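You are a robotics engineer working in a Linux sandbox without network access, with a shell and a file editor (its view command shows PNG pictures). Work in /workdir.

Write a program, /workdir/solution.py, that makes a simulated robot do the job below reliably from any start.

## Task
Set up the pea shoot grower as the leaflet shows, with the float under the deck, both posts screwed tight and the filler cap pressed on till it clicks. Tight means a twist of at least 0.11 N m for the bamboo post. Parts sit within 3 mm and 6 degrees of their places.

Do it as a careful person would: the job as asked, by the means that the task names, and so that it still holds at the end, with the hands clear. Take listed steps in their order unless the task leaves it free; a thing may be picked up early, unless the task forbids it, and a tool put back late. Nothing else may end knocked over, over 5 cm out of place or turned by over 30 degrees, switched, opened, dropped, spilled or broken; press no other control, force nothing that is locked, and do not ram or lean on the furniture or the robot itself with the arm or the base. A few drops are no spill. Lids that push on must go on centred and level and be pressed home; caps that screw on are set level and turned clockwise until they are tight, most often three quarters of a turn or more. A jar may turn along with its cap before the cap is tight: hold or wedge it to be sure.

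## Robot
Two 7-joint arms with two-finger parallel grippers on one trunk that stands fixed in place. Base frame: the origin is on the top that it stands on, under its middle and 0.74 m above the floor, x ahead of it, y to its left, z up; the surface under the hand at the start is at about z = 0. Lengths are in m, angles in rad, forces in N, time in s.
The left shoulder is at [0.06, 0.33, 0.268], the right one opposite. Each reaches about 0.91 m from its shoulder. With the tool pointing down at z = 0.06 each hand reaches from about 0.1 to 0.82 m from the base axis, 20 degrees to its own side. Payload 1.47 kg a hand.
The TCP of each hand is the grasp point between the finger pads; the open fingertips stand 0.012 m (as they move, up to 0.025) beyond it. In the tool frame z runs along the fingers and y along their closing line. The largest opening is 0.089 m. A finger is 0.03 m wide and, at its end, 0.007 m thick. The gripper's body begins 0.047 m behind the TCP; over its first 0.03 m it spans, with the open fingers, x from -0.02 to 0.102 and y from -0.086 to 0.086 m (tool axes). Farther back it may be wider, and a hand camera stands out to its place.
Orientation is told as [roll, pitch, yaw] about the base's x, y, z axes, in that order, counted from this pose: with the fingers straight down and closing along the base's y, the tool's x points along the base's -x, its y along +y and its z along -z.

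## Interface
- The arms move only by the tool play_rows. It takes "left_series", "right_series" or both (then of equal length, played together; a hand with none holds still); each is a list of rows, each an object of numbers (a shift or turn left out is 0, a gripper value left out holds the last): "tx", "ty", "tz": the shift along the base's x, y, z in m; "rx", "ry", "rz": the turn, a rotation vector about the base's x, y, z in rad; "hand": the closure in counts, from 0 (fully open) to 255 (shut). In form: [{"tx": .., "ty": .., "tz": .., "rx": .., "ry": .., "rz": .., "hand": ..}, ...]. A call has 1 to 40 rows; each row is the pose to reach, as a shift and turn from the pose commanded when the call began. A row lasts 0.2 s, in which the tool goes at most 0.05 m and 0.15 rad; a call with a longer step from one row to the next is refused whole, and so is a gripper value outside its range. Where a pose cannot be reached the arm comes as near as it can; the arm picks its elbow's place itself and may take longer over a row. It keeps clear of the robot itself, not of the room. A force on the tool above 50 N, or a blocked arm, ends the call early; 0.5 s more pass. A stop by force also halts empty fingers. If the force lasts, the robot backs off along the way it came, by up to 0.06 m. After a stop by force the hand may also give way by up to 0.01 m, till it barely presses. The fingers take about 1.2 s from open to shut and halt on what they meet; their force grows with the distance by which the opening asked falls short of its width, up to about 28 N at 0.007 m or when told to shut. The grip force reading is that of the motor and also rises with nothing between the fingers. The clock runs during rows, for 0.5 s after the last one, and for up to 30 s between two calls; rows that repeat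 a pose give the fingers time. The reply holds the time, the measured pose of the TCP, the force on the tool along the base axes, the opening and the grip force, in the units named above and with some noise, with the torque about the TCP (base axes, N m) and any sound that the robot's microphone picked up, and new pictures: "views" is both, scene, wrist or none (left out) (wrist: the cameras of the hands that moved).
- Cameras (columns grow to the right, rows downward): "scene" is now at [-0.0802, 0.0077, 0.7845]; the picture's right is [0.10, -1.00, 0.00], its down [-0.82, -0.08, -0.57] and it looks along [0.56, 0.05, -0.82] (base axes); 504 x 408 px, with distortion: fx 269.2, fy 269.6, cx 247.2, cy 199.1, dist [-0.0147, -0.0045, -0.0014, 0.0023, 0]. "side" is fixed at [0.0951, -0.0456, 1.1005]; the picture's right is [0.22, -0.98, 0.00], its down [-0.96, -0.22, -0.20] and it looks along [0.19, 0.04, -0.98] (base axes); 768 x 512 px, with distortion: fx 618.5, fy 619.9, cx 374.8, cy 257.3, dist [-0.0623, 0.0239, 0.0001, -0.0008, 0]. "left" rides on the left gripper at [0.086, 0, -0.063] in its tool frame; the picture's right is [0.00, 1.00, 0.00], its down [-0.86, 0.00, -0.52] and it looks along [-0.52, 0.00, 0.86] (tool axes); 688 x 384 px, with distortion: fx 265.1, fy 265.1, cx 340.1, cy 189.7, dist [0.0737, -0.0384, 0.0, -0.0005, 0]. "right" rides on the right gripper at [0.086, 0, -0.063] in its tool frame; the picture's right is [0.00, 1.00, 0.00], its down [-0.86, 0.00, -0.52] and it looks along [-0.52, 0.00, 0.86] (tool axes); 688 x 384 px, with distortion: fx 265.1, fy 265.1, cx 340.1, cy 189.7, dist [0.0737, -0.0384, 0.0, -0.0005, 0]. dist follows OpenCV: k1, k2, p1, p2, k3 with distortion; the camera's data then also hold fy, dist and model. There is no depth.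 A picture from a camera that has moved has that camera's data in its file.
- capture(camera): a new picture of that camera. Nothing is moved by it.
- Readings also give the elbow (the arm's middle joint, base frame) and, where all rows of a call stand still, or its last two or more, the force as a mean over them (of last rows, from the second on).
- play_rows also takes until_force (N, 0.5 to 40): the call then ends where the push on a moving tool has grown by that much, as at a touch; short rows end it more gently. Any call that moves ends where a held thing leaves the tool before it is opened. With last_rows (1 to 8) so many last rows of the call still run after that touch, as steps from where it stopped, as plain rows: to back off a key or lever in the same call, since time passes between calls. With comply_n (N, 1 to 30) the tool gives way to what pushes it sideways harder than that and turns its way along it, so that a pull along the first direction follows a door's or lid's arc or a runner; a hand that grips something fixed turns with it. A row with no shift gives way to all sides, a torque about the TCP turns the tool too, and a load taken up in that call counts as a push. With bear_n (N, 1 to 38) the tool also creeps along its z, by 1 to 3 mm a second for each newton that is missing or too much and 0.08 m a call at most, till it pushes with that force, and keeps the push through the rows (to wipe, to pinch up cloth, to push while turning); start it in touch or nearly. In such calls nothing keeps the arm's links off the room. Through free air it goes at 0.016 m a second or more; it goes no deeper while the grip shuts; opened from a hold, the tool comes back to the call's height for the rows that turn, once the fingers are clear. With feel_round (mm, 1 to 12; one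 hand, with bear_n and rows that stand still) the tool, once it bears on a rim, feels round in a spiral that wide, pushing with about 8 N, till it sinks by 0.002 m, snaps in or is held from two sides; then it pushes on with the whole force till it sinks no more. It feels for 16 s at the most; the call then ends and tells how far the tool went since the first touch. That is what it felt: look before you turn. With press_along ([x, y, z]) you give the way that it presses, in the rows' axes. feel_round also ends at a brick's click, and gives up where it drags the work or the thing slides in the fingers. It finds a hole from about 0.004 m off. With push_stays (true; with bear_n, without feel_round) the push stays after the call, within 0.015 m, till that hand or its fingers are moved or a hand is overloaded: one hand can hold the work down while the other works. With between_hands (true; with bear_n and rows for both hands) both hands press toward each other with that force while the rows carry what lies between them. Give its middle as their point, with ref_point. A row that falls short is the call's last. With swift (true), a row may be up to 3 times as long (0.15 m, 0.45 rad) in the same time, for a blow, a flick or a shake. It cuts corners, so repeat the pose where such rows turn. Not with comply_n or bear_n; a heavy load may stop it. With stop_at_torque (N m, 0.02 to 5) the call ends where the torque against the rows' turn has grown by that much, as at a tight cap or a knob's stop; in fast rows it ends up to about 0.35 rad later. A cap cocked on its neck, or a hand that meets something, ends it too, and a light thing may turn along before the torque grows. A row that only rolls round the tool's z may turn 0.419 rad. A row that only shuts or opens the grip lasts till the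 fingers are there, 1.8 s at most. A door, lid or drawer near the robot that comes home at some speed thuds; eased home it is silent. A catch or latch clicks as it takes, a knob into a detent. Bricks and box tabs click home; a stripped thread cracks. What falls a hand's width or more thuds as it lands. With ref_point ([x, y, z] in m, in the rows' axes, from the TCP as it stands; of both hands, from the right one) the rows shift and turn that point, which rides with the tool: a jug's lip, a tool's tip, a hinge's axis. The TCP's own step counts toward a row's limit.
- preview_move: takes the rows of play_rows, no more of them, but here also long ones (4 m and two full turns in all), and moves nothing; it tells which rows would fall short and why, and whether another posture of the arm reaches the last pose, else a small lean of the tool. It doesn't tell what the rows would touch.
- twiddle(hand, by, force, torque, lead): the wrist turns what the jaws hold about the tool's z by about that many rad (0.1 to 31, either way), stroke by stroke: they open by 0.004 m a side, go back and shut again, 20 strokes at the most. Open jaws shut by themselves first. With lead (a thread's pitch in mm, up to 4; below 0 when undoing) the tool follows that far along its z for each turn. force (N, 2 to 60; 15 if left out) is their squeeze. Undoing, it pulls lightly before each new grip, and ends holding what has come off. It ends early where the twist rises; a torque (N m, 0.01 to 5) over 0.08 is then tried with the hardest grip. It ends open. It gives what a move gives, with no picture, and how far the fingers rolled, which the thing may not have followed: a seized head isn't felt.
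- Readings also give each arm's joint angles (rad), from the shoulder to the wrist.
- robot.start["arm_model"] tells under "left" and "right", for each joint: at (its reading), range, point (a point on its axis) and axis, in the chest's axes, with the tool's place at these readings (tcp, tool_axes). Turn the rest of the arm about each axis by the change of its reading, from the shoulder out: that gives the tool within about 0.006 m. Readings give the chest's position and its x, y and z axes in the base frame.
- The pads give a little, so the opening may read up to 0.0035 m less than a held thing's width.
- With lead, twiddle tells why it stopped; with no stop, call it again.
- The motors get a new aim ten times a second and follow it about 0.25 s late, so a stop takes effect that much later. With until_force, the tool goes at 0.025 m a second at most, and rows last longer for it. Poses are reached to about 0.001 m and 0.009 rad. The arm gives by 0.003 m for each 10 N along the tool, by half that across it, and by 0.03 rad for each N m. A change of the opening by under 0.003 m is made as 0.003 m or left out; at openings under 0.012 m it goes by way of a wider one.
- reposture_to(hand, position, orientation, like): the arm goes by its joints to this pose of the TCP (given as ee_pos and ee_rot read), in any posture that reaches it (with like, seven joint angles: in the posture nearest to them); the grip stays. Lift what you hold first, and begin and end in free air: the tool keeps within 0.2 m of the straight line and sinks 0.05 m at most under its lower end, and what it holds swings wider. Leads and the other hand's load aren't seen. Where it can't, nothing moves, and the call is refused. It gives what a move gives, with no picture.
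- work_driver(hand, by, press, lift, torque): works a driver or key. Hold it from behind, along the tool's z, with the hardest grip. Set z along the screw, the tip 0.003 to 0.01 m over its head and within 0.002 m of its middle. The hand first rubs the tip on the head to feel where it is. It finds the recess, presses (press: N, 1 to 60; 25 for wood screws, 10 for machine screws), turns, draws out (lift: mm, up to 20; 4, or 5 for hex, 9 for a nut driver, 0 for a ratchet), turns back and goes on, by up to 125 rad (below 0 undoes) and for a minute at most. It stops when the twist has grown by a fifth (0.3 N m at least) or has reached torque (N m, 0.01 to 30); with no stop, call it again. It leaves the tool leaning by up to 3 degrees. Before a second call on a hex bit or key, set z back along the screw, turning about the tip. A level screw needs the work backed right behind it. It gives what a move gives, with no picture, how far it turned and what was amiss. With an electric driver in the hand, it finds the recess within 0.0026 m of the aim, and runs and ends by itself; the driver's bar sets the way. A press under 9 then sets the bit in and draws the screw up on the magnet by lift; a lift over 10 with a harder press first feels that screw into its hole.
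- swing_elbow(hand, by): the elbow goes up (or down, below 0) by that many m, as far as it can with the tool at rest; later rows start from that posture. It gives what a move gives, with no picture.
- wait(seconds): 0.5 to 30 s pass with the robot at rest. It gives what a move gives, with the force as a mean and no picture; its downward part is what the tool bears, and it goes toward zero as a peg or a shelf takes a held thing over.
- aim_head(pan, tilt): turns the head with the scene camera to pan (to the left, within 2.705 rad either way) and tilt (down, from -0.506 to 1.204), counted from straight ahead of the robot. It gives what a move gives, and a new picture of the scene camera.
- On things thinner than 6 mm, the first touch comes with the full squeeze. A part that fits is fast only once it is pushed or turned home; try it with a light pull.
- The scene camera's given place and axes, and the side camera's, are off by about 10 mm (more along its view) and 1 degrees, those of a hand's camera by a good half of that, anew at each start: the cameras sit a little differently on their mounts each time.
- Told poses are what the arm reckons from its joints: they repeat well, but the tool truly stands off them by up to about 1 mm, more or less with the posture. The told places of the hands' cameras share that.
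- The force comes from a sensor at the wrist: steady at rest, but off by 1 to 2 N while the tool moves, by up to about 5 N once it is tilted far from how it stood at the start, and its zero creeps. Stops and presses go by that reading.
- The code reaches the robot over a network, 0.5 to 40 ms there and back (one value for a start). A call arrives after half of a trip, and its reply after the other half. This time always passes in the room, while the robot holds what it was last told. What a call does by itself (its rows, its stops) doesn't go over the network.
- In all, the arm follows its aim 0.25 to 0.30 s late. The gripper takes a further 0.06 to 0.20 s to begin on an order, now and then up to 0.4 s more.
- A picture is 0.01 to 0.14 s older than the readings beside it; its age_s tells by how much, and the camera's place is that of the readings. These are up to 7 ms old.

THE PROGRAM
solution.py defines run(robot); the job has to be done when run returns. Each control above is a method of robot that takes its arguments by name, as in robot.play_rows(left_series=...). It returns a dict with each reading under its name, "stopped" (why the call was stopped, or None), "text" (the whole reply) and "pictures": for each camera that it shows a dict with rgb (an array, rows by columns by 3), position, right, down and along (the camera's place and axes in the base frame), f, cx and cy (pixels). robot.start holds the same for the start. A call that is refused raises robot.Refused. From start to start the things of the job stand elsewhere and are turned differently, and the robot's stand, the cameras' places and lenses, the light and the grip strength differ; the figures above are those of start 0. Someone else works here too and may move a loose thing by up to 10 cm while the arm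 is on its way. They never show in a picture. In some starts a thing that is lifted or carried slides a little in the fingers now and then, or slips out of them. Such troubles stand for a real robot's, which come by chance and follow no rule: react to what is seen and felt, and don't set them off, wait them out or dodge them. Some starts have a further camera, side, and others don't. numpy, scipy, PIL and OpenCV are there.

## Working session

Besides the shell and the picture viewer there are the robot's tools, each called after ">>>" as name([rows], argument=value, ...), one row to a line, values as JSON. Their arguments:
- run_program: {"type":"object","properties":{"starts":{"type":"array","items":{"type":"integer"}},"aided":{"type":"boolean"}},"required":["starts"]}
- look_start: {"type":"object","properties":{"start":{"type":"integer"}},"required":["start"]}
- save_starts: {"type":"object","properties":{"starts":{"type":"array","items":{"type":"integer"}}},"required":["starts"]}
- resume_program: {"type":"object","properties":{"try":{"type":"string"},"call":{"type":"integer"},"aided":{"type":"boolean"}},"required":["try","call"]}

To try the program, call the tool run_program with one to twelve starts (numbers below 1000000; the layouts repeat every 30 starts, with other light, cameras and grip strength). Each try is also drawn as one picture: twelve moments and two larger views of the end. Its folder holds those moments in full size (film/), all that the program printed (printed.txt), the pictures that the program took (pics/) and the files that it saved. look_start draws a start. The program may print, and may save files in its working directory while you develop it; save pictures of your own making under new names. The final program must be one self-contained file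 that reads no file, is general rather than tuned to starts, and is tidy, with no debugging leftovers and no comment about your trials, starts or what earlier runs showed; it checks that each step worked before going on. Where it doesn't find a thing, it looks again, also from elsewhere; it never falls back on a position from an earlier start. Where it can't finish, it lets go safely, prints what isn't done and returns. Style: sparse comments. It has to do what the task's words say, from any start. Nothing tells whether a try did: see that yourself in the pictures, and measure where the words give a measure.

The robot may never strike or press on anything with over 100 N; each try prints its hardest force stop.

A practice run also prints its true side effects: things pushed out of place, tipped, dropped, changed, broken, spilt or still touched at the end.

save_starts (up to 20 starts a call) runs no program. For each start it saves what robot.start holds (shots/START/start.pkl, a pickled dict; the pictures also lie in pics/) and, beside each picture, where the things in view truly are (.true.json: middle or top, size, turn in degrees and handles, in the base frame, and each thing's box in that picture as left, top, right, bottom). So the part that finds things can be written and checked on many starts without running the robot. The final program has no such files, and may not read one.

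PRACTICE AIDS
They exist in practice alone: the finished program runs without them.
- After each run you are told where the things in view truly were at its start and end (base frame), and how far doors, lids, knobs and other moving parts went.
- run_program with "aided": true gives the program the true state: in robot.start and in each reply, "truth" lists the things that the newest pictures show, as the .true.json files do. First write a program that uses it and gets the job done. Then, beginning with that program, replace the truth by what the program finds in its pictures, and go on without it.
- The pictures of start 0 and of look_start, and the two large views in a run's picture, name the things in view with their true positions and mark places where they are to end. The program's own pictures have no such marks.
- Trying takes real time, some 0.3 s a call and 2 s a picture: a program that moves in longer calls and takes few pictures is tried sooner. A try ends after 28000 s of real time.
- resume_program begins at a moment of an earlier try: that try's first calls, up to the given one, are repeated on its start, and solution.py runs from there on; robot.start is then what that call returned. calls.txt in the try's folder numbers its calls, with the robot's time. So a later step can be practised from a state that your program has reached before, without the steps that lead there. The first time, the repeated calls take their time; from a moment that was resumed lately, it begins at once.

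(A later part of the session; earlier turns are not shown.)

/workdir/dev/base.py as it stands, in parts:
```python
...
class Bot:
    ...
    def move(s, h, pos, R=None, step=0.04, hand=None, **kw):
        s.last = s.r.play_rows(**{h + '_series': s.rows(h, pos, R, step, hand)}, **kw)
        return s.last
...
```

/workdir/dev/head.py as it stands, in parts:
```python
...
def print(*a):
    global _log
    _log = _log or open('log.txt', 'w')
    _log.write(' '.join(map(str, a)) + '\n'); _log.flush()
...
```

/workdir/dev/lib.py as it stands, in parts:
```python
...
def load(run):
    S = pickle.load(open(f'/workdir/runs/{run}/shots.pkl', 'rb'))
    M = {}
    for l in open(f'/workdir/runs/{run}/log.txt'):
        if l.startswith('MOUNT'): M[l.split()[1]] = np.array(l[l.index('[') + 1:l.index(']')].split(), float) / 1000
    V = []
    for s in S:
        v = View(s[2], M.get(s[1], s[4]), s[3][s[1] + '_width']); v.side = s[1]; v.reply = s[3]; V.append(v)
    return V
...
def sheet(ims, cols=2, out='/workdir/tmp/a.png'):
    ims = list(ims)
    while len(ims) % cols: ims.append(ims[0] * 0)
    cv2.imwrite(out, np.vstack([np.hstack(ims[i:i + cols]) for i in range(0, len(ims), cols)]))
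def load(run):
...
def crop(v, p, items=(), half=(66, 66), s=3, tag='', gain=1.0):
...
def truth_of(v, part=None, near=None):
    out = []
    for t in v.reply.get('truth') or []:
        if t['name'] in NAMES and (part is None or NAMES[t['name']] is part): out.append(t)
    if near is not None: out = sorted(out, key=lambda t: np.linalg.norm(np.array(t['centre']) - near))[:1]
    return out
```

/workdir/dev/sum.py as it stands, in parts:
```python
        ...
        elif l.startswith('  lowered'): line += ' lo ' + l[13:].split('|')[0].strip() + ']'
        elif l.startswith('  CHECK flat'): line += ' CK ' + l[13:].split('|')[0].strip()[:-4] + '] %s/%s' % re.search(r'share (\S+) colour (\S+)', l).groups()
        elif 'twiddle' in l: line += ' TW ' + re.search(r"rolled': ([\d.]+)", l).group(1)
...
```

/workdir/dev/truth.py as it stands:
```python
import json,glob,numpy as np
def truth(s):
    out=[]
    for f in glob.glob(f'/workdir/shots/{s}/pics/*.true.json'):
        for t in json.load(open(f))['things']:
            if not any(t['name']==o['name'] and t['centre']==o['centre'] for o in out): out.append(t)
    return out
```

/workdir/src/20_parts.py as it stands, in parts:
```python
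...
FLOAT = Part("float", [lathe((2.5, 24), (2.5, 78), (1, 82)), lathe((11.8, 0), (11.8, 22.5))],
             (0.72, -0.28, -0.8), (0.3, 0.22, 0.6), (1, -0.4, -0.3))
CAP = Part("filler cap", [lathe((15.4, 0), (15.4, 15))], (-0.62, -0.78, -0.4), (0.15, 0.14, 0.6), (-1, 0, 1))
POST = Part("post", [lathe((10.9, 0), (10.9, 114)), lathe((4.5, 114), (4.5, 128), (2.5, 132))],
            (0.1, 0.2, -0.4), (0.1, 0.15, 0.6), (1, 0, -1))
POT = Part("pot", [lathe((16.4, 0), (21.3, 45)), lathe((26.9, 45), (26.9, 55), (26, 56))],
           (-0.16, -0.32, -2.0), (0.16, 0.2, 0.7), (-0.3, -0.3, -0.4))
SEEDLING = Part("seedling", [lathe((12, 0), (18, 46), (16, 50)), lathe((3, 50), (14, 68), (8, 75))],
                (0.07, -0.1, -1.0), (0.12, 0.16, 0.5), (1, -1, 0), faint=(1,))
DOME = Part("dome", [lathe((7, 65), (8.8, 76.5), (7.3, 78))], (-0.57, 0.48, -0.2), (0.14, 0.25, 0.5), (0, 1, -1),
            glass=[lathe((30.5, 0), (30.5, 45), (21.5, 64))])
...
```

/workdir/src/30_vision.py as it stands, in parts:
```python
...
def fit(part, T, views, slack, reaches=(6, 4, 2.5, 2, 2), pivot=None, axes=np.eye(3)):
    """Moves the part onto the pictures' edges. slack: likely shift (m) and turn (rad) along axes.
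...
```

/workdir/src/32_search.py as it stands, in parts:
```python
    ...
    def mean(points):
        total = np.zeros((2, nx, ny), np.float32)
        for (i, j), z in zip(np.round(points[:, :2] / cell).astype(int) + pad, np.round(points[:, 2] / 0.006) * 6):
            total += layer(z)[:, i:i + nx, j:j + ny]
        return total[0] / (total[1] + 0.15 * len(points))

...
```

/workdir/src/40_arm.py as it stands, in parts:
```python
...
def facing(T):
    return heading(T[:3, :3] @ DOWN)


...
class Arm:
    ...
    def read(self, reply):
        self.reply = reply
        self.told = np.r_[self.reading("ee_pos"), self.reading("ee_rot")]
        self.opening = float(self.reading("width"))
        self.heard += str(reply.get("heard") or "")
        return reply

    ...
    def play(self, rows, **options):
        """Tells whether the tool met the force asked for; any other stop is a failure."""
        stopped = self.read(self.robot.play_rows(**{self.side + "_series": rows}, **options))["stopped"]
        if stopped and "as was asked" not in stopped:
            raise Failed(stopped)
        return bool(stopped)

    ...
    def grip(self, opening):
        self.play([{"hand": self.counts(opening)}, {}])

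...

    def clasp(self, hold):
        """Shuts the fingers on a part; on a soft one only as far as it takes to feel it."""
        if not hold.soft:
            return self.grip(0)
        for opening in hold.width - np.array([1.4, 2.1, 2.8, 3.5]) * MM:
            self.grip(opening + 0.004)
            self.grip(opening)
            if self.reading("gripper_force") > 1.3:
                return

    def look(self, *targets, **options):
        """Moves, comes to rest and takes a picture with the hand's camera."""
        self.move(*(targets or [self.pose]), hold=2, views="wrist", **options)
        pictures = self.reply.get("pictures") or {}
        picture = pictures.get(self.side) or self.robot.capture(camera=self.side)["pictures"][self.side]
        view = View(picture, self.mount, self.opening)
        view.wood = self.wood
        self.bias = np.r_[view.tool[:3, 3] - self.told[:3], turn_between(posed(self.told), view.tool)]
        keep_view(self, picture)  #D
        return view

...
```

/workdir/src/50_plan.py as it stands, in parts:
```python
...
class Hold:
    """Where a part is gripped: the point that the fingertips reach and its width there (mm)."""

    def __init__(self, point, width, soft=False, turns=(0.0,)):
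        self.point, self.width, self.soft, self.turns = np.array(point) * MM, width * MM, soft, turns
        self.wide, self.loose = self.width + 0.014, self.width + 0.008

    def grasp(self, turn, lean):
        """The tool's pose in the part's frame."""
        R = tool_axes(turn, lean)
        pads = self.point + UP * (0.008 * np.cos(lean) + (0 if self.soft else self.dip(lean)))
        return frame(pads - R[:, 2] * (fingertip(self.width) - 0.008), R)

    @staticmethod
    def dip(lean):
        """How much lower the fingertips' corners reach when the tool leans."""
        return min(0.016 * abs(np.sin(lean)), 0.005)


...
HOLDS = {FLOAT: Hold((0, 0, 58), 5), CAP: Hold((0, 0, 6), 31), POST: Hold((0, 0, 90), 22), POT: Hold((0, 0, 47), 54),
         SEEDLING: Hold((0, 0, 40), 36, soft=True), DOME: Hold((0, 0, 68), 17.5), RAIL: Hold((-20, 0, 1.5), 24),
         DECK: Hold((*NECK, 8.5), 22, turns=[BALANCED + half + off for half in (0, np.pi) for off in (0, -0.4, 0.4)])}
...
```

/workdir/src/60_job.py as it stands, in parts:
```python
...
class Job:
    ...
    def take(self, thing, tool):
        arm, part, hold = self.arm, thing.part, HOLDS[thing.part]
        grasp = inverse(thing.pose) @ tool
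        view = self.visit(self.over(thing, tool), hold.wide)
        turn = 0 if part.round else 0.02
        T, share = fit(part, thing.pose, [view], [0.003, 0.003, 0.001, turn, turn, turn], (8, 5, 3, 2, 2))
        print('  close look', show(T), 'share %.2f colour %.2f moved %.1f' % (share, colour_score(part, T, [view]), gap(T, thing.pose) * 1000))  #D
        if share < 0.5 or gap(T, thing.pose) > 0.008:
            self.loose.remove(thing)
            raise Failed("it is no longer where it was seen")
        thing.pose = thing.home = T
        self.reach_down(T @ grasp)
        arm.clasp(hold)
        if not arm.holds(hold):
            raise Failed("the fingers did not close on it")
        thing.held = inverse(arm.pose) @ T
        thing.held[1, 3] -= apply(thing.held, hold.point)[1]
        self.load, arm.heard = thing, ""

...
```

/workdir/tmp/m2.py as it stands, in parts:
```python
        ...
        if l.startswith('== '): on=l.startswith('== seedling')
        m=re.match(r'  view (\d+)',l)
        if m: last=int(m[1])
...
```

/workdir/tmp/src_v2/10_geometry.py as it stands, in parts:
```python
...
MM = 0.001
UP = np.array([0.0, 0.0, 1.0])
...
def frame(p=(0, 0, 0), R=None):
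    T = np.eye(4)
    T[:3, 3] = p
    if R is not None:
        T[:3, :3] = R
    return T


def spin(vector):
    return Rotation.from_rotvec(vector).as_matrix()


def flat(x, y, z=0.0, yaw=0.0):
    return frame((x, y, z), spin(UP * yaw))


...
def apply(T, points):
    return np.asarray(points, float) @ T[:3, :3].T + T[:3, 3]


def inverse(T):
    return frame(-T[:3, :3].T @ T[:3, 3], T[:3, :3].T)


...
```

```bash
cd /workdir && python3 - <<'E'
p='src/40_arm.py'; s=open(p).read()
a=s.index('    def clasp(self'); b=s.index('    def look(self')
s=s[:a]+s[b:]; open(p,'w').write(s)
p='src/50_plan.py'; s=open(p).read()
s=s.replace('''    """Where a part is gripped: the point that the fingertips reach and its width there (mm)."""

    def __init__(self, point, width, soft=False, turns=(0.0,)):
        self.point, self.width, self.soft, self.turns = np.array(point) * MM, width * MM, soft, turns
''','''    """How a part is gripped (mm): the point that the fingertips reach, its width there, the opening asked on a soft one."""

    def __init__(self, point, width, soft=0.0, turns=(0.0,)):
        self.point, self.width, self.soft, self.turns = np.array(point) * MM, width * MM, soft * MM, turns
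''').replace('soft=True','soft=31.3'); open(p,'w').write(s)
p='src/60_job.py'; s=open(p).read()
s=s.replace('arm.clasp(hold)','arm.grip(hold.soft)'); open(p,'w').write(s)
E
cat dev/log.sh; awk '/^== filler cap/{f=1} /^== post/{f=0} f' runs/024_start65/log.txt | grep -v -E "^  view|cand|plan" | sed -E "s/ j \[[^]]*\]//; s/M \[[^]]*\]//; s/play_rows //; s/_series': / /; s/'stopped': 'stopped in row [0-9]+ \([a-z ]*\): (.{30}).*/\1/" | cut -c1-190 | head -90
```

```text
#!/bin/bash
grep -v -e ' cand ' -e '^left_' -e '^right_' -e '^chest' -e '^head' -e '^t: ' $1/log.txt | sed "s/'stopped': \"stopped in row \([0-9]*\) ([a-z]* hand): the force on the tool changed by as much.*/TOUCH \1/; s/play_rows//; s/'left_series'/L/; s/'right_series'/R/; s/j \[[^]]*\]//; s/'ref_point': \[[^]]*\]/ref/; s/, 'views': 'wrist'//; s/, 'press_along': \[0, 0, -1\]//"
== filler cap
STATE 51
#53 t139 {'left 21, 'views': 'wrist'} -> [0.2536, 0.2486, 0.0654] [0.002, -0.005, 2.88] F [0.1, -0.05, 0.25]  w 0.0451 0.0 
  close look [253.3 249.6 3.6 | yaw 0.0 tilt 0.00,0.00] share 0.92 colour 0.51 moved 0.8
#54 t139 {'left 1} -> [0.2531, 0.248, 0.0535] [-0.004, 0.002, 2.88] F [0.0, -0.3, -0.1]  w 0.0451 0.0 
#55 t141 {'left 6, 'until_force': 4} -> [0.2531, 0.2499, 0.0334] [0.005, 0.005, 2.88] F [-0.1, -0.3, 0.4]  w 0.0451 0.1 
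#56 t143 {'left 2} -> [0.2532, 0.2498, 0.0334] [0.005, 0.005, 2.88] F [-0.09, -0.27, 0.57]  w 0.0304 27.8 
#57 t147 {'left 17, 'views': 'wrist'} -> [0.2978, 0.0188, 0.1286] [0.002, -0.003, 2.329] F [0.04, -0.33, -0.2]  w 0.0304 27.8 
  in hand [-2.3  0.1  2.8] [-0.  -1.9  0. ] share 0.98
  track trough [348.4 14.4 0.3 | yaw -46.7 tilt 0.00,0.00] share 0.84 moved 0.5
  track deck [1.0 -1.4 -0.0 | yaw -0.0 tilt 0.00,0.00] share 0.81 moved 0.5
#58 t148 {'left 3, 'views': 'wrist'} -> [0.3001, 0.0186, 0.1319] [0.005, 0.038, 2.328] F [-0.04, -0.35, -0.08]  w 0.0304 27.6 
  in hand [-0.2  0.1  0. ] [-0. -0.  0.] share 0.96
  track trough [348.4 14.0 0.2 | yaw -46.7 tilt 0.00,0.00] share 0.82 moved 0.4
  track deck [1.2 -1.4 -0.0 | yaw 0.0 tilt 0.00,0.00] share 0.91 moved 0.2
#59 t149 {'left 1} -> [0.3005, 0.017, 0.1331] [0.005, 0.038, 2.328] F [-0.1, -0.6, 0.1]  w 0.0304 28.1 
#60 t152 {'left 19, 'until_force': 3.5} -> [0.3001, 0.0168, 0.1162] [0.005, 0.038, 2.328] F [-0.1, -0.6, 0.4]  w 0.0304 27.4 {'stopped': "stopped in row 14 (left hand): the force on the tool
  lowered to [0.6 -0.8 5.4 | yaw 15.0 tilt -0.03,0.07]
#61 t153 {'left 4, 'views': 'wrist'} -> [0.2997, 0.018, 0.1318] [0.005, 0.038, 2.328] F [-0.26, -0.09, 0.32]  w 0.0304 27.6 
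  in hand [-0. -0.  0.] [ 0.  -0.1  0. ] share 1.00
  track trough [348.6 14.0 0.2 | yaw -46.7 tilt 0.00,0.00] share 0.86 moved 0.2
  track deck [0.9 -1.4 -0.0 | yaw 0.0 tilt 0.00,0.00] share 0.90 moved 0.3
#62 t154 {'left 1} -> [0.3022, 0.0165, 0.133] [0.005, 0.038, 2.328] F [-0.1, -0.1, 0.3]  w 0.0304 28.0 
#63 t157 {'left 19, 'until_force': 3.5} -> [0.3017, 0.0165, 0.1161] [0.005, 0.038, 2.328] F [0.0, -0.1, 0.8]  w 0.0304 27.9 {'stopped': "stopped in row 14 (left hand): the force on the tool 
  lowered to [0.4 0.1 5.0 | yaw 15.0 tilt 0.05,0.08]
#64 t159 {'left 4, 'views': 'wrist'} -> [0.3017, 0.0162, 0.1318] [0.006, 0.042, 2.328] F [0.23, -0.34, 0.32]  w 0.0304 27.8 
  in hand [-0.1  0.  -0. ] [-0. -0.  0.] share 0.94
  track trough [348.5 14.1 0.4 | yaw -46.7 tilt 0.00,0.00] share 0.84 moved 0.1
  track deck [1.0 -1.4 -0.0 | yaw 0.0 tilt 0.00,0.00] share 0.88 moved 0.1
#65 t159 {'left 1} -> [0.2994, 0.0188, 0.1325] [0.006, 0.042, 2.328] F [0.1, -0.6, 0.1]  w 0.0304 27.7 
#66 t163 {'left 18, 'until_force': 3.5} -> [0.2989, 0.0186, 0.1149] [0.006, 0.042, 2.328] F [0.2, -0.4, 0.3]  w 0.0304 28.4 {'stopped': "stopped in row 14 (left hand): the force on the tool 
  lowered to [-0.3 -0.3 3.9 | yaw 15.1 tilt -0.12,0.08]
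#67 t164 {'left 4, 'views': 'wrist'} -> [0.2991, 0.0184, 0.1322] [0.006, 0.042, 2.328] F [0.04, -0.14, -0.04]  w 0.0304 28.5 
  in hand [ 0.1 -0.  -0. ] [ 0.  -0.2  0. ] share 1.00
  track trough [348.3 14.1 0.4 | yaw -46.7 tilt 0.00,0.00] share 0.85 moved 0.2
  track deck [1.1 -1.4 -0.0 | yaw 0.0 tilt 0.00,0.00] share 0.86 moved 0.1
#68 t165 {'left 1} -> [0.3014, 0.0189, 0.1332] [0.006, 0.042, 2.328] F [0.2, -0.1, 0.0]  w 0.0304 28.4 
#69 t168 {'left 19, 'until_force': 3.5} -> [0.3016, 0.018, 0.1161] [0.006, 0.042, 2.328] F [0.3, 0.2, 0.3]  w 0.0304 28.2 {'stopped': "stopped in row 14 (left hand): the force on the tool ch
  lowered to [0.3 -0.1 5.1 | yaw 15.0 tilt 0.06,0.11]
#70 t170 {'left 4, 'views': 'wrist'} -> [0.3014, 0.0178, 0.1322] [0.006, 0.042, 2.328] F [0.2, -0.42, 0.21]  w 0.0304 28.1 
  in hand [-0.1  0.   0. ] [0. 0. 0.] share 0.96
  track trough [348.4 14.3 0.3 | yaw -46.7 tilt 0.00,0.00] share 0.78 moved 0.2
  track deck [1.1 -1.3 -0.0 | yaw 0.0 tilt 0.00,0.00] share 0.91 moved 0.1
#71 t170 {'left 1} -> [0.2993, 0.0167, 0.1329] [0.006, 0.042, 2.328] F [0.2, -0.5, 0.0]  w 0.0304 28.2 
#72 t174 {'left 18, 'until_force': 3.5} -> [0.2997, 0.0166, 0.1159] [0.006, 0.042, 2.328] F [0.1, -0.2, 0.2]  w 0.0304 28.1 {'stopped': "stopped in row 13 (left hand): the force on the tool 
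  lowered to [0.1 0.3 5.0 | yaw 15.1 tilt 0.01,0.10]
#73 t175 {'left 4, 'views': 'wrist'} -> [0.2992, 0.0174, 0.1323] [0.006, 0.042, 2.328] F [0.08, -0.35, -0.22]  w 0.0304 28.2 
filler cap: it does not go onto its seat
#74 t178 {'left 14} -> [0.2549, 0.2485, 0.0609] [-0.002, 0.045, 2.882] F [0.1, 0.0, 0.4]  w 0.0304 27.6 
#75 t179 {'left 1} -> [0.255, 0.2489, 0.0626] [0.016, 0.042, 2.881] F [0.1, -0.1, 0.1]  w 0.0304 28.2 
#76 t180 {'left 23, 'until_force': 3.5} -> [0.2558, 0.2487, 0.0601] [0.014, 0.044, 2.881] F [0.6, -0.1, 0.5]  w 0.0304 27.7 {'left hand out of reach, approached as far as the arm can': "row 
  lowered to [0.8 -0.3 23.8 | yaw 0.0 tilt 0.03,0.63]
#77 t181 {'left 2} -> [0.2558, 0.2487, 0.0601] [0.014, 0.044, 2.881] F [0.55, -0.16, 0.42]  w 0.0396 0.1 
#78 t183 {'left 5, 'views': 'wrist'} -> [0.2552, 0.2479, 0.1038] [0.014, 0.044, 2.881] F [-0.33, -0.26, 0.32]  w 0.0396 0.0 
#79 t185 {'left 9, 'views': 'wrist'} -> [0.3999, 0.3295, 0.2808] [-0.007, 0.002, 2.904] F [0.11, -0.28, 0.44]  w 0.0888 0.0 
#80 t189 {'left 14, 'views': 'wrist'} -> [0.3294, 0.3278, 0.2804] [0.005, 0.396, 1.565] F [-0.13, -0.74, 0.36]  w 0.0888 0.0 
  loose 
    rail [347.9 345.7 11.5 | yaw 90.1 tilt 0.00,0.00] 
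    filler cap [264.4 241.5 3.8 | yaw 0.0 tilt 0.00,0.00] 
    post [251.7 375.8 2.7 | yaw 0.0 tilt 0.00,0.00] 
    post [251.9 441.0 2.8 | yaw 0.0 tilt 0.00,0.00]
#82 t194 {'left 11, 'views': 'wrist'} -> [0.3809, 0.0439, 0.1737] [-0.003, 0.499, 0.754] F [0.5, -1.12, 0.05]  w 0.0888 0.1 
  track trough [348.3 14.0 -0.0 | yaw -46.7 tilt 0.00,0.00] share 0.93 moved 0.3
  track deck [0.8 -1.0 -0.0 | yaw 0.0 tilt 0.00,0.00] share 0.95 moved 0.5
#84 t199 {'left 23} -> [0.2724, 0.2266, 0.1012] [-0.002, 0.038, -2.848] F [-0.1, -0.4, 0.4]  w 0.0449 0.1 
#85 t201 {'left 6, 'views': 'wrist'} -> [0.2637, 0.2408, 0.0654] [-0.002, 0.002, -2.615] F [0.22, -0.5, 0.07]  w 0.0449 0.1 
  close look [263.8 241.0 3.7 | yaw 0.0 tilt 0.00,0.00] share 0.58 colour 0.32 moved 0.7
#86 t202 {'left 1} -> [0.2639, 0.2391, 0.0529] [-0.002, 0.002, -2.615] F [0.0, -0.1, 0.2]  w 0.0449 0.1 
#87 t203 {'left 5, 'until_force': 4} -> [0.2625, 0.2395, 0.0398] [0.0, 0.002, -2.616] F [0.1, -0.3, 1.4]  w 0.0449 0.2 {'stopped': "stopped in row 5 (left hand): the force on the tool change
filler cap: the fingers did not get there
#88 t204 {'left 4} -> [0.2625, 0.2399, 0.0896] [0.0, 0.003, -2.615] F [-0.5, -0.4, 0.4]  w 0.0449 0.1 
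#89 t207 {'left 9, 'views': 'wrist'} -> [0.3995, 0.3279, 0.28] [-0.005, -0.005, 2.901] F [0.24, -0.31, 0.38]  w 0.0883 0.0 
#90 t210 {'left 14, 'views': 'wrist'} -> [0.3294, 0.3285, 0.2808] [0.007, 0.398, 1.571] F [-0.04, -0.33, 0.52]  w 0.0883 0.0 
  loose 
    rail [347.6 345.6 11.0 | yaw 90.1 tilt 0.00,0.00] 
    filler cap [264.4 241.1 3.8 | yaw 0.0 tilt 0.00,0.00] 
    post [251.7 375.7 2.8 | yaw 0.0 tilt 0.00,0.00] 
    post [251.7 440.8 2.8 | yaw 0.0 tilt 0.00,0.00]
#92 t215 {'left 11, 'views': 'wrist'} -> [0.381, 0.0443, 0.1735] [-0.002, 0.503, 0.754] F [0.27, -0.77, 0.4]  w 0.0883 0.1 
  track trough [348.1 14.0 -0.0 | yaw -46.6 tilt 0.00,0.00] share 0.96 moved 0.2
  track deck [0.8 -0.9 -0.0 | yaw 0.0 tilt 0.00,0.00] share 0.96 moved 0.0
#94 t218 {'left 11, 'views': 'wrist'} -> [0.2635, 0.2404, 0.0656] [0.0, -0.004, 1.049] F [0.35, -0.43, -0.04]  w 0.0451 0.0 
  close look [263.2 241.4 3.4 | yaw 0.0 tilt 0.00,0.00] share 0.89 colour 0.46 moved 1.2
#95 t219 {'left 1} -> [0.2643, 0.2401, 0.0533] [0.0, -0.004, 1.049] F [0.2, -0.4, 0.2]  w 0.0451 0.1 
#96 t221 {'left 5, 'until_force': 4} -> [0.2638, 0.24, 0.0339] [0.0, -0.004, 1.049] F [0.1, -0.3, 0.5]  w 0.0451 0.1 
#97 t222 {'left 2} -> [0.2638, 0.2399, 0.0344] [0.0, -0.004, 1.049] F [-0.14, -0.52, 0.97]  w 0.0307 27.9 
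#98 t226 {'left 17, 'views': 'wrist'} -> [0.2987, 0.0195, 0.1293] [0.002, 0.0, 1.539] F [0.18, -0.48, 0.09]  w 0.0307 28.4 
  in hand [-0.2  0.1  0.1] [-0.  -0.1 -0. ] share 0.67
  track trough [348.7 14.9 0.4 | yaw -46.5 tilt 0.00,0.00] share 0.80 moved 1.2
  track deck [1.1 -2.1 -0.0 | yaw -0.1 tilt 0.00,0.00] share 0.82 moved 1.2
```

```bash
cd /workdir && python3 dev/final.py 024_start65 024_start66 024_start68 024_start87 024_start39 024_start40 024_start42 024_start43 024_start45 024_start46 2>&1 | cut -c1-260; cat dev/final.py
```

```text
024_start65 floa(0.9,0.1,0) deck(-1.6,-1.3,0) fill(-1.5,-1.7,0) post(0.1,-0.9,0) post(-0.1,-0.8,0) pot(-0.9,-2.2,0) pot(-1.4,-0.5,0) pot(-1.0,-0.8,0) seed(0.5,-2.1,0) seed(-0.7,0.3,0) seed(54.6,-556.6,-49 t83)!! dome(166.9,-101.0,-65)!! dome(221.4,-167.2,-65)!
024_start66 floa(-0.3,-0.3,0) deck(-0.0,1.1,0) fill(-0.6,0.4,0) post(-0.6,-1.4,0) post(-0.0,-0.9,0) pot(-1.0,1.9,0) pot(-0.9,0.6,0) pot(2.0,0.4,0) seed(1.2,1.7,0) seed(-0.9,0.6,0) seed(1.0,0.1,0) dome(-1.0,1.9,0) dome(-0.9,0.6,0) dome(2.3,-0.5,0) rail(-1.3,-1.
024_start68 floa(-0.3,0.5,0) deck(-0.5,-0.8,0) fill(-0.0,-1.2,0) post(-0.3,-0.2,0) post(0.8,-0.6,0) pot(-0.7,0.3,0) pot(0.0,1.0,0) pot(0.7,-1.9,0) seed(0.1,0.8,0) seed(0.0,1.0,0) seed(0.4,-3.3,0)!! dome(-0.2,-0.6,0) dome(0.5,0.2,0) dome(0.1,-1.0,0) rail(-0.7,0
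024_start87 floa(-0.6,0.1,0) deck(-0.2,-0.3,0) fill(0.5,-0.6,0) post(-0.2,-1.2,0) post(-0.4,-0.9,0) pot(-0.4,0.0,0) pot(-0.2,0.0,0) pot(0.7,-1.2,0) seed(-0.6,-0.9,0) seed(-0.4,-1.0,0) seed(0.9,-0.2,0) dome(-0.4,0.0,0) dome(-0.2,0.0,0) dome(0.9,-0.2,0) rail(-0.
024_start39 floa(-0.2,-0.1,0) deck(-1.3,-1.0,0) fill(-1.4,-1.2,0) post(0.3,-0.7,0) post(0.2,-0.8,0) pot(-0.4,0.2,0) pot(-0.4,-2.0,0) pot(-0.0,-1.2,0) seed(-0.4,0.2,0) seed(-0.4,-2.0,0) seed(0.5,-4.3,0)!! dome(-0.6,-0.7,0) dome(0.7,-1.1,0) dome(0.1,-0.2,0) rail
024_start40 floa(-0.4,1.0,-0) deck(-0.5,-0.5,-0) fill(-0.3,-1.2,-0) post(0.8,-0.3,-0) post(0.2,-0.7,-0) pot(-0.9,0.5,-0) pot(-0.3,0.0,-0) pot(1.3,-0.7,-0) seed(0.0,0.2,-0) seed(1.0,0.7,-0) seed(0.1,-1.4,-0) dome(-0.9,0.5,-0) dome(-0.3,0.0,-0) dome(1.3,-0.7,-0)
024_start42 floa(0.5,-0.4,0) deck(-0.9,-0.3,0) fill(-0.2,-1.2,0) post(-0.5,-1.1,0) post(0.1,-0.8,0) pot(-2.3,0.1,0) pot(-0.3,0.0,0) pot(0.1,1.4,0) seed(-2.1,1.1,0) seed(-1.2,0.3,0) seed(-0.6,2.7,0)!! dome(-2.3,0.1,0) dome(1.4,-1.4,0) dome(0.1,1.4,0) rail(-0.7,
024_start43 floa(-0.1,0.9,-0) deck(1.0,-0.5,-0) fill(0.7,-1.1,-0) post(0.1,-0.9,-0) post(-0.4,-0.9,-0) pot(-0.3,0.1,-0) pot(-0.6,-0.3,-0) pot(0.9,-0.0,-0) seed(-0.3,0.1,-0) seed(-1.9,0.4,-0) seed(0.6,0.9,-0) dome(-0.3,0.1,-0) dome(-1.6,-0.6,-0) dome(0.9,-0.0,-
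024_start45 floa(-0.1,0.5,0) deck(0.8,0.0,0) fill(0.4,-1.0,0) post(0.3,0.1,0) post(0.1,-0.3,0) pot(0.1,-1.2,0) pot(0.3,-0.4,0) pot(1.8,0.7,0) seed(-1.3,-1.5,0) seed(0.5,-1.8,0) seed(3.2,1.0,0)!! dome(-0.2,0.2,0) dome(1.1,-0.9,0) dome(0.4,0.4,0) rail(0.2,-0.1,-
024_start46 floa(0.2,0.3,0) deck(-1.2,1.1,0) fill(-1.3,0.9,0) post(0.5,-0.5,0) post(-0.3,-0.7,0) pot(-1.8,1.1,0) pot(-1.0,1.1,0) pot(-0.2,1.1,0) seed(-0.8,1.0,0) seed(-0.7,4.1,0)!! seed(1.7,-0.0,0) dome(-0.8,1.0,0) dome(-0.0,1.0,0) dome(-0.2,1.1,0) rail(0.1,-0
exec(open('/workdir/dev/lib.py').read())
def report(things):
    tr=[t for t in things if t['name']=='grower trough'][0]
    best=None
    for dy in np.arange(-0.5,0.51,0.1):
        T=flat(*tr['centre'][:2],0,np.radians(tr['yaw']+dy))@frame((0,-0.015,0))
        e=sum(min(np.linalg.norm(apply(inverse(T),t['centre'])[:2]*1000-s) for s in np.array(STUDS))**2 for t in things if t['name']=='bamboo post')
        if best is None or e<best[0]: best=(e,T)
    T=best[1]; out=[]
    seats={FLOAT:[(*STEM,49)],DECK:[(0,0,75)],CAP:[(*NECK,84)],POST:[(*s,138) for s in STUDS],POT:[(*s,53) for s in POT_SEATS],SEEDLING:[(*s,66) for s in POT_SEATS],DOME:[(*s,147) for s in POT_SEATS],RAIL:[(0,72.8,194)]}
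    seats[DOME]=[(*s,108) for s in POT_SEATS]; seats[RAIL]=[(0,72.8,193.5)]
    for p in seats:
        for t in things:
            if NAMES.get(t['name']) is p:
                q=apply(inverse(T),t['centre'])*1000; d=min((q-s for s in np.array(seats[p])),key=np.linalg.norm)
                out.append('%s(%.1f,%.1f,%.0f%s)'%(p.name[:4],*d,' t%d'%t['tilt'] if t.get('tilt') else '')+('!!' if np.linalg.norm(d)>2.6 else ''))
    return ' '.join(out)
if __name__=='__main__':
  for run in sys.argv[1:]:
    S=pickle.load(open(f'/workdir/runs/{run}/shots.pkl','rb'))
    th=max((s[3].get('truth') or [] for s in S[-3:]),key=len)
    print(run, report(th) if th else 'no truth')
```

```bash
cd /workdir && grep -m1 "out of reach" runs/024_start65/log.txt | cut -c200-700; grep -c "out of reach" runs/024_*/log.txt | tr '\n' ' '; echo; cat > tmp/acc.py <<'E'
exec(open('/workdir/dev/lib.py').read())
import re, collections
res=collections.defaultdict(list)
for run in sys.argv[1:]:
    V=load(run); last=None; part=None
    for l in open(f'runs/{run}/log.txt'):
        if l.startswith('== '): part=l[3:].strip()
        m=re.match(r'  view (\d+)',l)
        if m: last=int(m[1])
        if 'CHECK flat' in l: res[part].append(np.array(l[l.index('[')+1:l.index('|')].split(),float)[:2])
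for k,v in res.items():
    v=np.array(v); d=np.linalg.norm(v,axis=1); print(k,len(v),'mean',v.mean(0),'rms %.2f p90 %.2f max %.2f'%(np.sqrt((d**2).mean()),np.percentile(d,90),d.max()))
E
python3 tmp/acc.py $(ls runs | grep ^024); python3 dev/sum.py 024_start66 | cut -c1-230 | head -30
```

```text
] {'left hand out of reach, approached as far as the arm can': "row 4 (row 4: the arm would meet the robot's body; short by 0.003 m and 0.0 rad)"}
runs/024_start39/log.txt:0 runs/024_start40/log.txt:0 runs/024_start41/log.txt:0 runs/024_start42/log.txt:0 runs/024_start43/log.txt:0 runs/024_start44/log.txt:0 runs/024_start45/log.txt:0 runs/024_start46/log.txt:0 runs/024_start65/log.txt:1 runs/024_start66/log.txt:0 runs/024_start68/log.txt:0 runs/024_start87/log.txt:0 
float 12 mean [0.05 0.1 ] rms 0.53 p90 0.80 max 0.82
deck 12 mean [ 0.08 -0.03] rms 0.81 p90 1.20 max 1.35
filler cap 24 mean [-0.04 -0.12] rms 0.48 p90 0.77 max 0.92
post 48 mean [-0.22 -0.58] rms 0.94 p90 1.36 max 2.15
pot 36 mean [0.17 0.16] rms 1.26 p90 1.61 max 3.45
seedling 32 mean [-0.17  0.44] rms 1.57 p90 2.47 max 3.41
dome 27 mean [0.06 0.01] rms 0.66 p90 0.93 max 1.28
rail 9 mean [-0.09 -0.  ] rms 0.87 p90 1.44 max 1.94
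##### 024_start66
 level -0.8 0.96 level 0.4 0.96
floa cl 0.85/0.45/0.6 ih [-0.1 0.2 0.1] [-0.1 -0.8 0.] 0.81 lo [-0.6 -0.3 -0.7] CK [-0.1 0.2] 0.88/0.32
deck cl 0.94/0.75/1.6 ih [0.2 0.5 -0.] [0. -0.3 0.1] 0.81 lo [0.7 -1.2 2.0] ih [-0.5 -0.6 -1.7] [1.3 -2.3 0.6] 0.66 ih [0.8 0.7 0.9] [1.1 -1.8 0.2] 0.79 ih [-0.2 0. 0.6] [0.3 -0.1 0.1] 0.81 lo [1.6 0.3 7.9] ih [-0. -0. 0.1] [0.1 -
fill cl 0.82/0.26/0.4 ih [-0.2 0.3 -0.1] [-0.1 0.2 -0.] 0.67 lo [-0.7 -0.5 -1.9] CK [0.1 -0.0] 0.67/0.29 HEARD snap@16 CK [-0.5 -0.6] 0.77/0.51
post cl 0.86/0.52/1.1 ih [-0. 0.4 -0.5] [0.4 0.2 0.] 0.83 lo [-0.6 0.1 -0.5] CK [-0.4 -0.7] 0.90/0.42 TW 18.954 CK [-0.6 -0.5] 0.98/0.33
post cl 0.97/0.45/1.5 ih [0.1 0.5 -0.1] [0.4 0.3 -0.] 0.62 lo [-0.4 -0.4 -0.1] CK [-0.4 -1.0] 0.83/0.46 TW 18.623 CK [-0.0 -0.2] 0.76/0.35
pot cl 0.65/0.22/0.9 ih [0.6 -0. 0.1] [-0.1 -0.7 -0.] 0.53 lo [0.7 1.2 -0.1] CK [0.2 0.4] 0.93/0.29
pot cl 0.96/0.22/0.3 ih [0.2 -0.1 0.1] [0. -0.5 -0.] 0.64 lo [-0.1 -0.2 0.2] CK [-2.4 2.4] 0.96/0.35
pot cl 0.87/0.30/0.5 ih [0.1 -0.1 -0.4] [-0. -0.2 0.] 0.61 lo [1.4 0.3 0.8] CK [1.2 -0.4] 0.97/0.37
seed cl 1.00/0.18/0.3 !! stopped in row 2 (right hand): the held thing lef cl 0.86/0.23/0.7 !! stopped in row 2 (right hand): the held thing lef cl 0.86/0.28/1.5 ih [-0.3 -0. -0.1] [0. -0.1 -0.] 0.69 lo [0.3 0.4 1.2] CK [0.9 -0.0]
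seed !! it is not among the parts seen cl 1.00/0.20/0.2 ih [-0.3 -0. -0.1] [0.1 -0.2 -0.] 0.56 lo [1.1 0.1 0.1] CK [-0.1 -0.1] 0.81/0.45
seed cl 0.92/0.23/0.1 ih [-0.1 -0.2 0.6] [0.1 0. -0.] 0.67 lo [-0.2 0.6 0.4] CK [-1.0 0.1] 0.50/0.33
dome cl 1.00/0.41/1.0 ih [-0.3 -0.1 -0.4] [-0.1 0.4 -0.] 0.67 lo [0.1 1.0 -0.3] CK [-0.2 0.2] 0.97/0.48
dome cl 1.00/0.33/1.1 ih [-0.1 -0.1 -0.2] [-0.2 0.3 0.] 0.68 lo [-0.6 0.7 -0.5] CK [-0.1 0.3] 1.00/0.55
dome cl 1.00/0.52/0.7 ih [-0.1 -0.1 -0.2] [-0.2 0.1 0.] 0.96 lo [0.3 0.1 -0.9] CK [0.7 -0.4] 1.00/0.75
rail cl 0.95/0.65/3.0 ih [0.3 0.3 -0.4] [-0. -0.4 0.1] 0.67 lo [1.4 -0.1 1.0] ih [0.2 0. -0.1] [-0. -0. -0.1] 0.57 CK [0.2 -1.3] 0.48/0.50
```

```bash
cd /workdir && cat > tmp/m3.py <<'E'
exec(open('/workdir/dev/lib.py').read())
import re
def views_of(run, step, key, nth=None):
    out=[]; part=None
    for l in open(f'runs/{run}/log.txt'):
        if l.startswith('== '): part=l[3:].strip()
        m=re.match(r'  view (\d+)',l)
        if m: last=int(m[1])
        if part==step and key in l: out.append((last,l.strip()))
    return out
if __name__=='__main__':
    run='024_start65'; V=load(run); ims=[]
    L=views_of(run,'filler cap','in hand')
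    for k,l in [L[0],L[1],L[-1]]:
        v=V[k]; t=truth_of(v,CAP)[0]; print(k,l,t['centre'],t.get('tilt'),'in tool',apply(inverse(v.tool),t['centre'])*1000)
        ims.append(crop(v,t['centre'],half=(80,80),s=3,tag=k,gain=1.3))
    sheet(ims,3)
E
python3 tmp/m3.py; grep -h "in hand" runs/024_*/log.txt | awk '{gsub(/[\[\]]/," "); if ($3*$3+$5*$5>2.2 || $7*$7>2.2) print}' | head -40
```

```text
31 in hand [-2.3  0.1  2.8] [-0.  -1.9  0. ] share 0.98 [0.297, 0.019, 0.106] 0 in tool [-0.18  1.54 22.05]
32 in hand [-0.2  0.1  0. ] [-0. -0.  0.] share 0.96 [0.3, 0.018, 0.11] 2 in tool [-0.42  1.29 21.69]
47 in hand [-0.2  0.1  0.1] [-0.  -0.1 -0. ] share 0.67 [0.298, 0.019, 0.106] 0 in tool [ 1.28  0.74 22.9 ]
  in hand  -1.   0.   4.9   -0.1 -1.6  0.   share 0.62
  in hand  -1.7 -1.  -0.2   -0.3 -0.   0.2  share 0.69
  in hand  0.6 0.2 0.6   -0.1  1.7  0.   share 0.54
  in hand  -2.2 -0.8 -0.3   -0.5  0.9  0.2  share 0.65
  in hand  0.7 0.1 1.8    0.  -0.4 -0.   share 0.88
  in hand  -0.9  0.   4.6   -0.  -1.1 -0.   share 0.89
  in hand  -0.1  0.6  5.3   -0.1  2.4 -0.4  share 0.56
  in hand   0.3 -0.6  3.9   0.1 2.1 0.3  share 0.76
  in hand  -1.5 -0.5 -0.5   -0.2  0.6  0.3  share 0.70
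  in hand  -1.  -0.1  4.4    0.1 -1.   0.   share 0.71
  in hand   0.1  0.  -0.4   -0.7 -1.8  0.3  share 0.87
  in hand  -0.  0. -0.   -0.5  1.6  0.5  share 0.87
  in hand  -2.1 -0.9 -0.3   -0.4  0.8  0.2  share 0.69
  in hand  -0.   0.3  5.5   -0.2 -0.5 -0.   share 0.57
  in hand  -0.   0.1  4.     0.  -1.4 -0.   share 0.78
  in hand  -2.3  0.1  2.8   -0.  -1.9  0.   share 0.98
  in hand  -1.3  0.   4.1    0.1 -1.9 -0.   share 0.54
  in hand  -0.5 -0.6 -1.7    1.3 -2.3  0.6  share 0.66
  in hand  0.8 0.7 0.9    1.1 -1.8  0.2  share 0.79
  in hand  -1.6 -0.9 -0.4   0.  0.3 0.2  share 0.67
  in hand   0.   0.3 -0.2   0.  4.8 0.5  share 0.38
  in hand  -0.  -0.3 -0.5   -0.  -3.6  0.2  share 0.29
```

View /workdir/tmp/a.png

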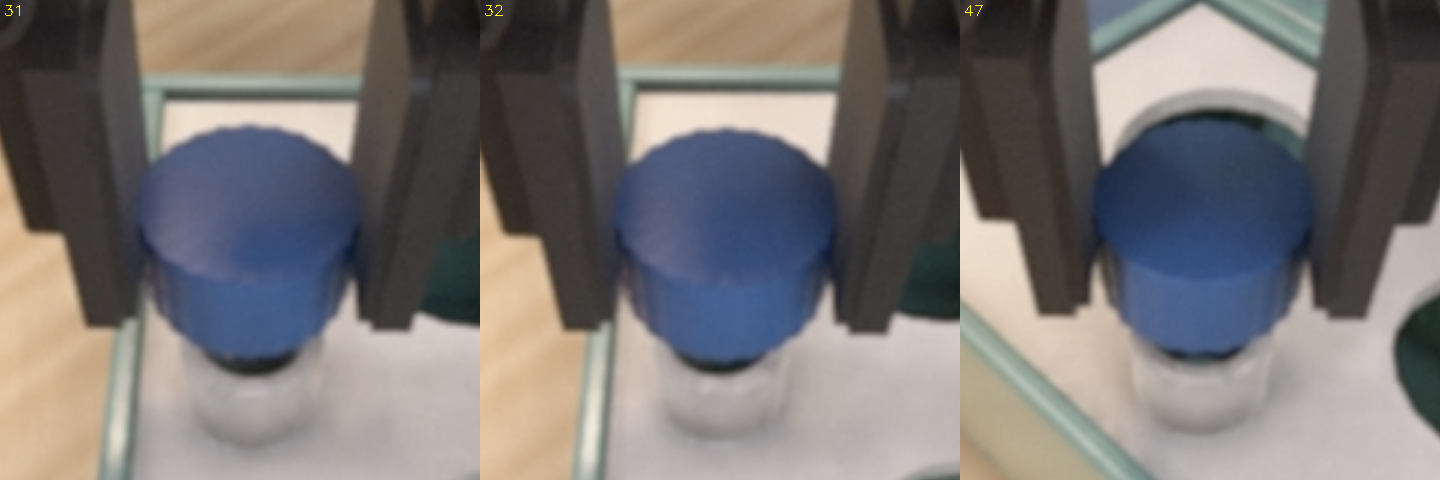

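```bash
cd /workdir && cat > tmp/m4.py <<'E'
exec(open('/workdir/tmp/m3.py').read().split("if __name__")[0])
import os, collections
from multiprocessing import Pool
RUNS=[r for r in sorted(os.listdir('runs')) if r[:3] in ('024',)]
def true_pose(t,part):
    T=flat(*t['centre'],np.radians(t['yaw']))
    return T@frame((0,0,-part.height/2))
def one(run):
    V=load(run); out=[]
    for part in (FLOAT,CAP,POST,POT,SEEDLING,DOME):
        for key in ('close look','in hand'):
            for k,l in views_of(run,part.name,key):
                v=V[k]; t=truth_of(v,part,apply(v.tool,(0,0,0.06 if key!='in hand' else 0.03)))
                if not t or t[0].get('tilt',0)>1: continue
                T=true_pose(t[0],part)
                if np.linalg.norm(T[:2,3]-apply(v.tool,(0,0,0.05))[:2])>0.04: continue
                F,s=fit(part,T,[v],[0.004,0.004,0.004,0,0,0],(4,3,2,2,2))
                a=spin(UP*facing(v.tool))
                out.append((part.name,key,(F-T)[:3,3]@a*1000,s))
    return out
if __name__=='__main__':
    with Pool(2) as P: R=sum(P.map(one,RUNS),[])
    by=collections.defaultdict(list)
    for n,k,d,s in R: by[n,k].append(np.r_[d,s])
    for k,v in by.items():
        v=np.array(v); print(k,len(v),'median',np.median(v,0),'sd',v.std(0))
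E
OMP_NUM_THREADS=1 python3 tmp/m4.py; for r in runs/024_*; do awk -v r=${r: -2} '/^== /{p=$2} /in hand/{l=$0; gsub(/[\[\]]/," "); if ($3*$3+$5*$5>2.2 || $7*$7>2.2) print r,p,l}' $r/log.txt; done
```

```text
('float', 'close look') 12 median [ 0.   -0.24 -0.42  0.89] sd [0.64 0.61 0.41 0.07]
('float', 'in hand') 12 median [ 0.48  0.13 -0.55  0.73] sd [0.86 0.69 0.74 0.16]
('filler cap', 'close look') 14 median [ 0.5  -0.11 -2.12  0.94] sd [0.96 0.82 0.56 0.13]
('filler cap', 'in hand') 17 median [ 1.63 -0.36 -1.7   0.96] sd [1.1  0.62 0.73 0.04]
('post', 'close look') 24 median [-0.15  0.38 -0.1   0.99] sd [0.69 0.95 0.5  0.03]
('post', 'in hand') 25 median [-0.47  0.03  0.07  0.77] sd [0.95 0.54 0.6  0.11]
('pot', 'close look') 36 median [-0.    0.08 -0.51  0.89] sd [0.79 0.75 0.56 0.09]
('pot', 'in hand') 36 median [-0.83  0.25 -0.11  0.63] sd [1.   0.66 0.73 0.1 ]
('seedling', 'close look') 60 median [ 0.3   0.23 -0.28  0.97] sd [0.92 0.63 0.54 0.11]
('seedling', 'in hand') 32 median [ 1.05  0.22 -1.29  0.67] sd [1.34 0.67 0.83 0.11]
('dome', 'close look') 27 median [-1.24  0.29 -0.17  1.  ] sd [0.51 0.56 0.4  0.01]
('dome', 'in hand') 27 median [-1.41  0.46  0.34  0.79] sd [0.47 0.59 0.59 0.13]
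39 seedling   in hand [-1.   0.   4.9] [-0.1 -1.6  0. ] share 0.62
40 deck   in hand [-1.7 -1.  -0.2] [-0.3 -0.   0.2] share 0.69
41 pot   in hand [0.6 0.2 0.6] [-0.1  1.7  0. ] share 0.54
42 deck   in hand [-2.2 -0.8 -0.3] [-0.5  0.9  0.2] share 0.65
42 post   in hand [0.7 0.1 1.8] [ 0.  -0.4 -0. ] share 0.88
42 seedling   in hand [-0.9  0.   4.6] [-0.  -1.1 -0. ] share 0.89
42 rail   in hand [-0.1  0.6  5.3] [-0.1  2.4 -0.4] share 0.56
42 rail   in hand [ 0.3 -0.6  3.9] [0.1 2.1 0.3] share 0.76
43 deck   in hand [-1.5 -0.5 -0.5] [-0.2  0.6  0.3] share 0.70
43 seedling   in hand [-1.  -0.1  4.4] [ 0.1 -1.   0. ] share 0.71
44 deck   in hand [ 0.1  0.  -0.4] [-0.7 -1.8  0.3] share 0.87
44 deck   in hand [-0.  0. -0.] [-0.5  1.6  0.5] share 0.87
44 deck   in hand [-2.1 -0.9 -0.3] [-0.4  0.8  0.2] share 0.69
45 pot   in hand [-0.   0.3  5.5] [-0.2 -0.5 -0. ] share 0.57
45 pot   in hand [-0.   0.1  4. ] [ 0.  -1.4 -0. ] share 0.78
65 filler   in hand [-2.3  0.1  2.8] [-0.  -1.9  0. ] share 0.98
65 pot   in hand [-1.3  0.   4.1] [ 0.1 -1.9 -0. ] share 0.54
66 deck   in hand [-0.5 -0.6 -1.7] [ 1.3 -2.3  0.6] share 0.66
66 deck   in hand [0.8 0.7 0.9] [ 1.1 -1.8  0.2] share 0.79
87 deck   in hand [-1.6 -0.9 -0.4] [0.  0.3 0.2] share 0.67
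87 rail   in hand [ 0.   0.3 -0.2] [0.  4.8 0.5] share 0.38
87 rail   in hand [-0.  -0.3 -0.5] [-0.  -3.6  0.2] share 0.29
```

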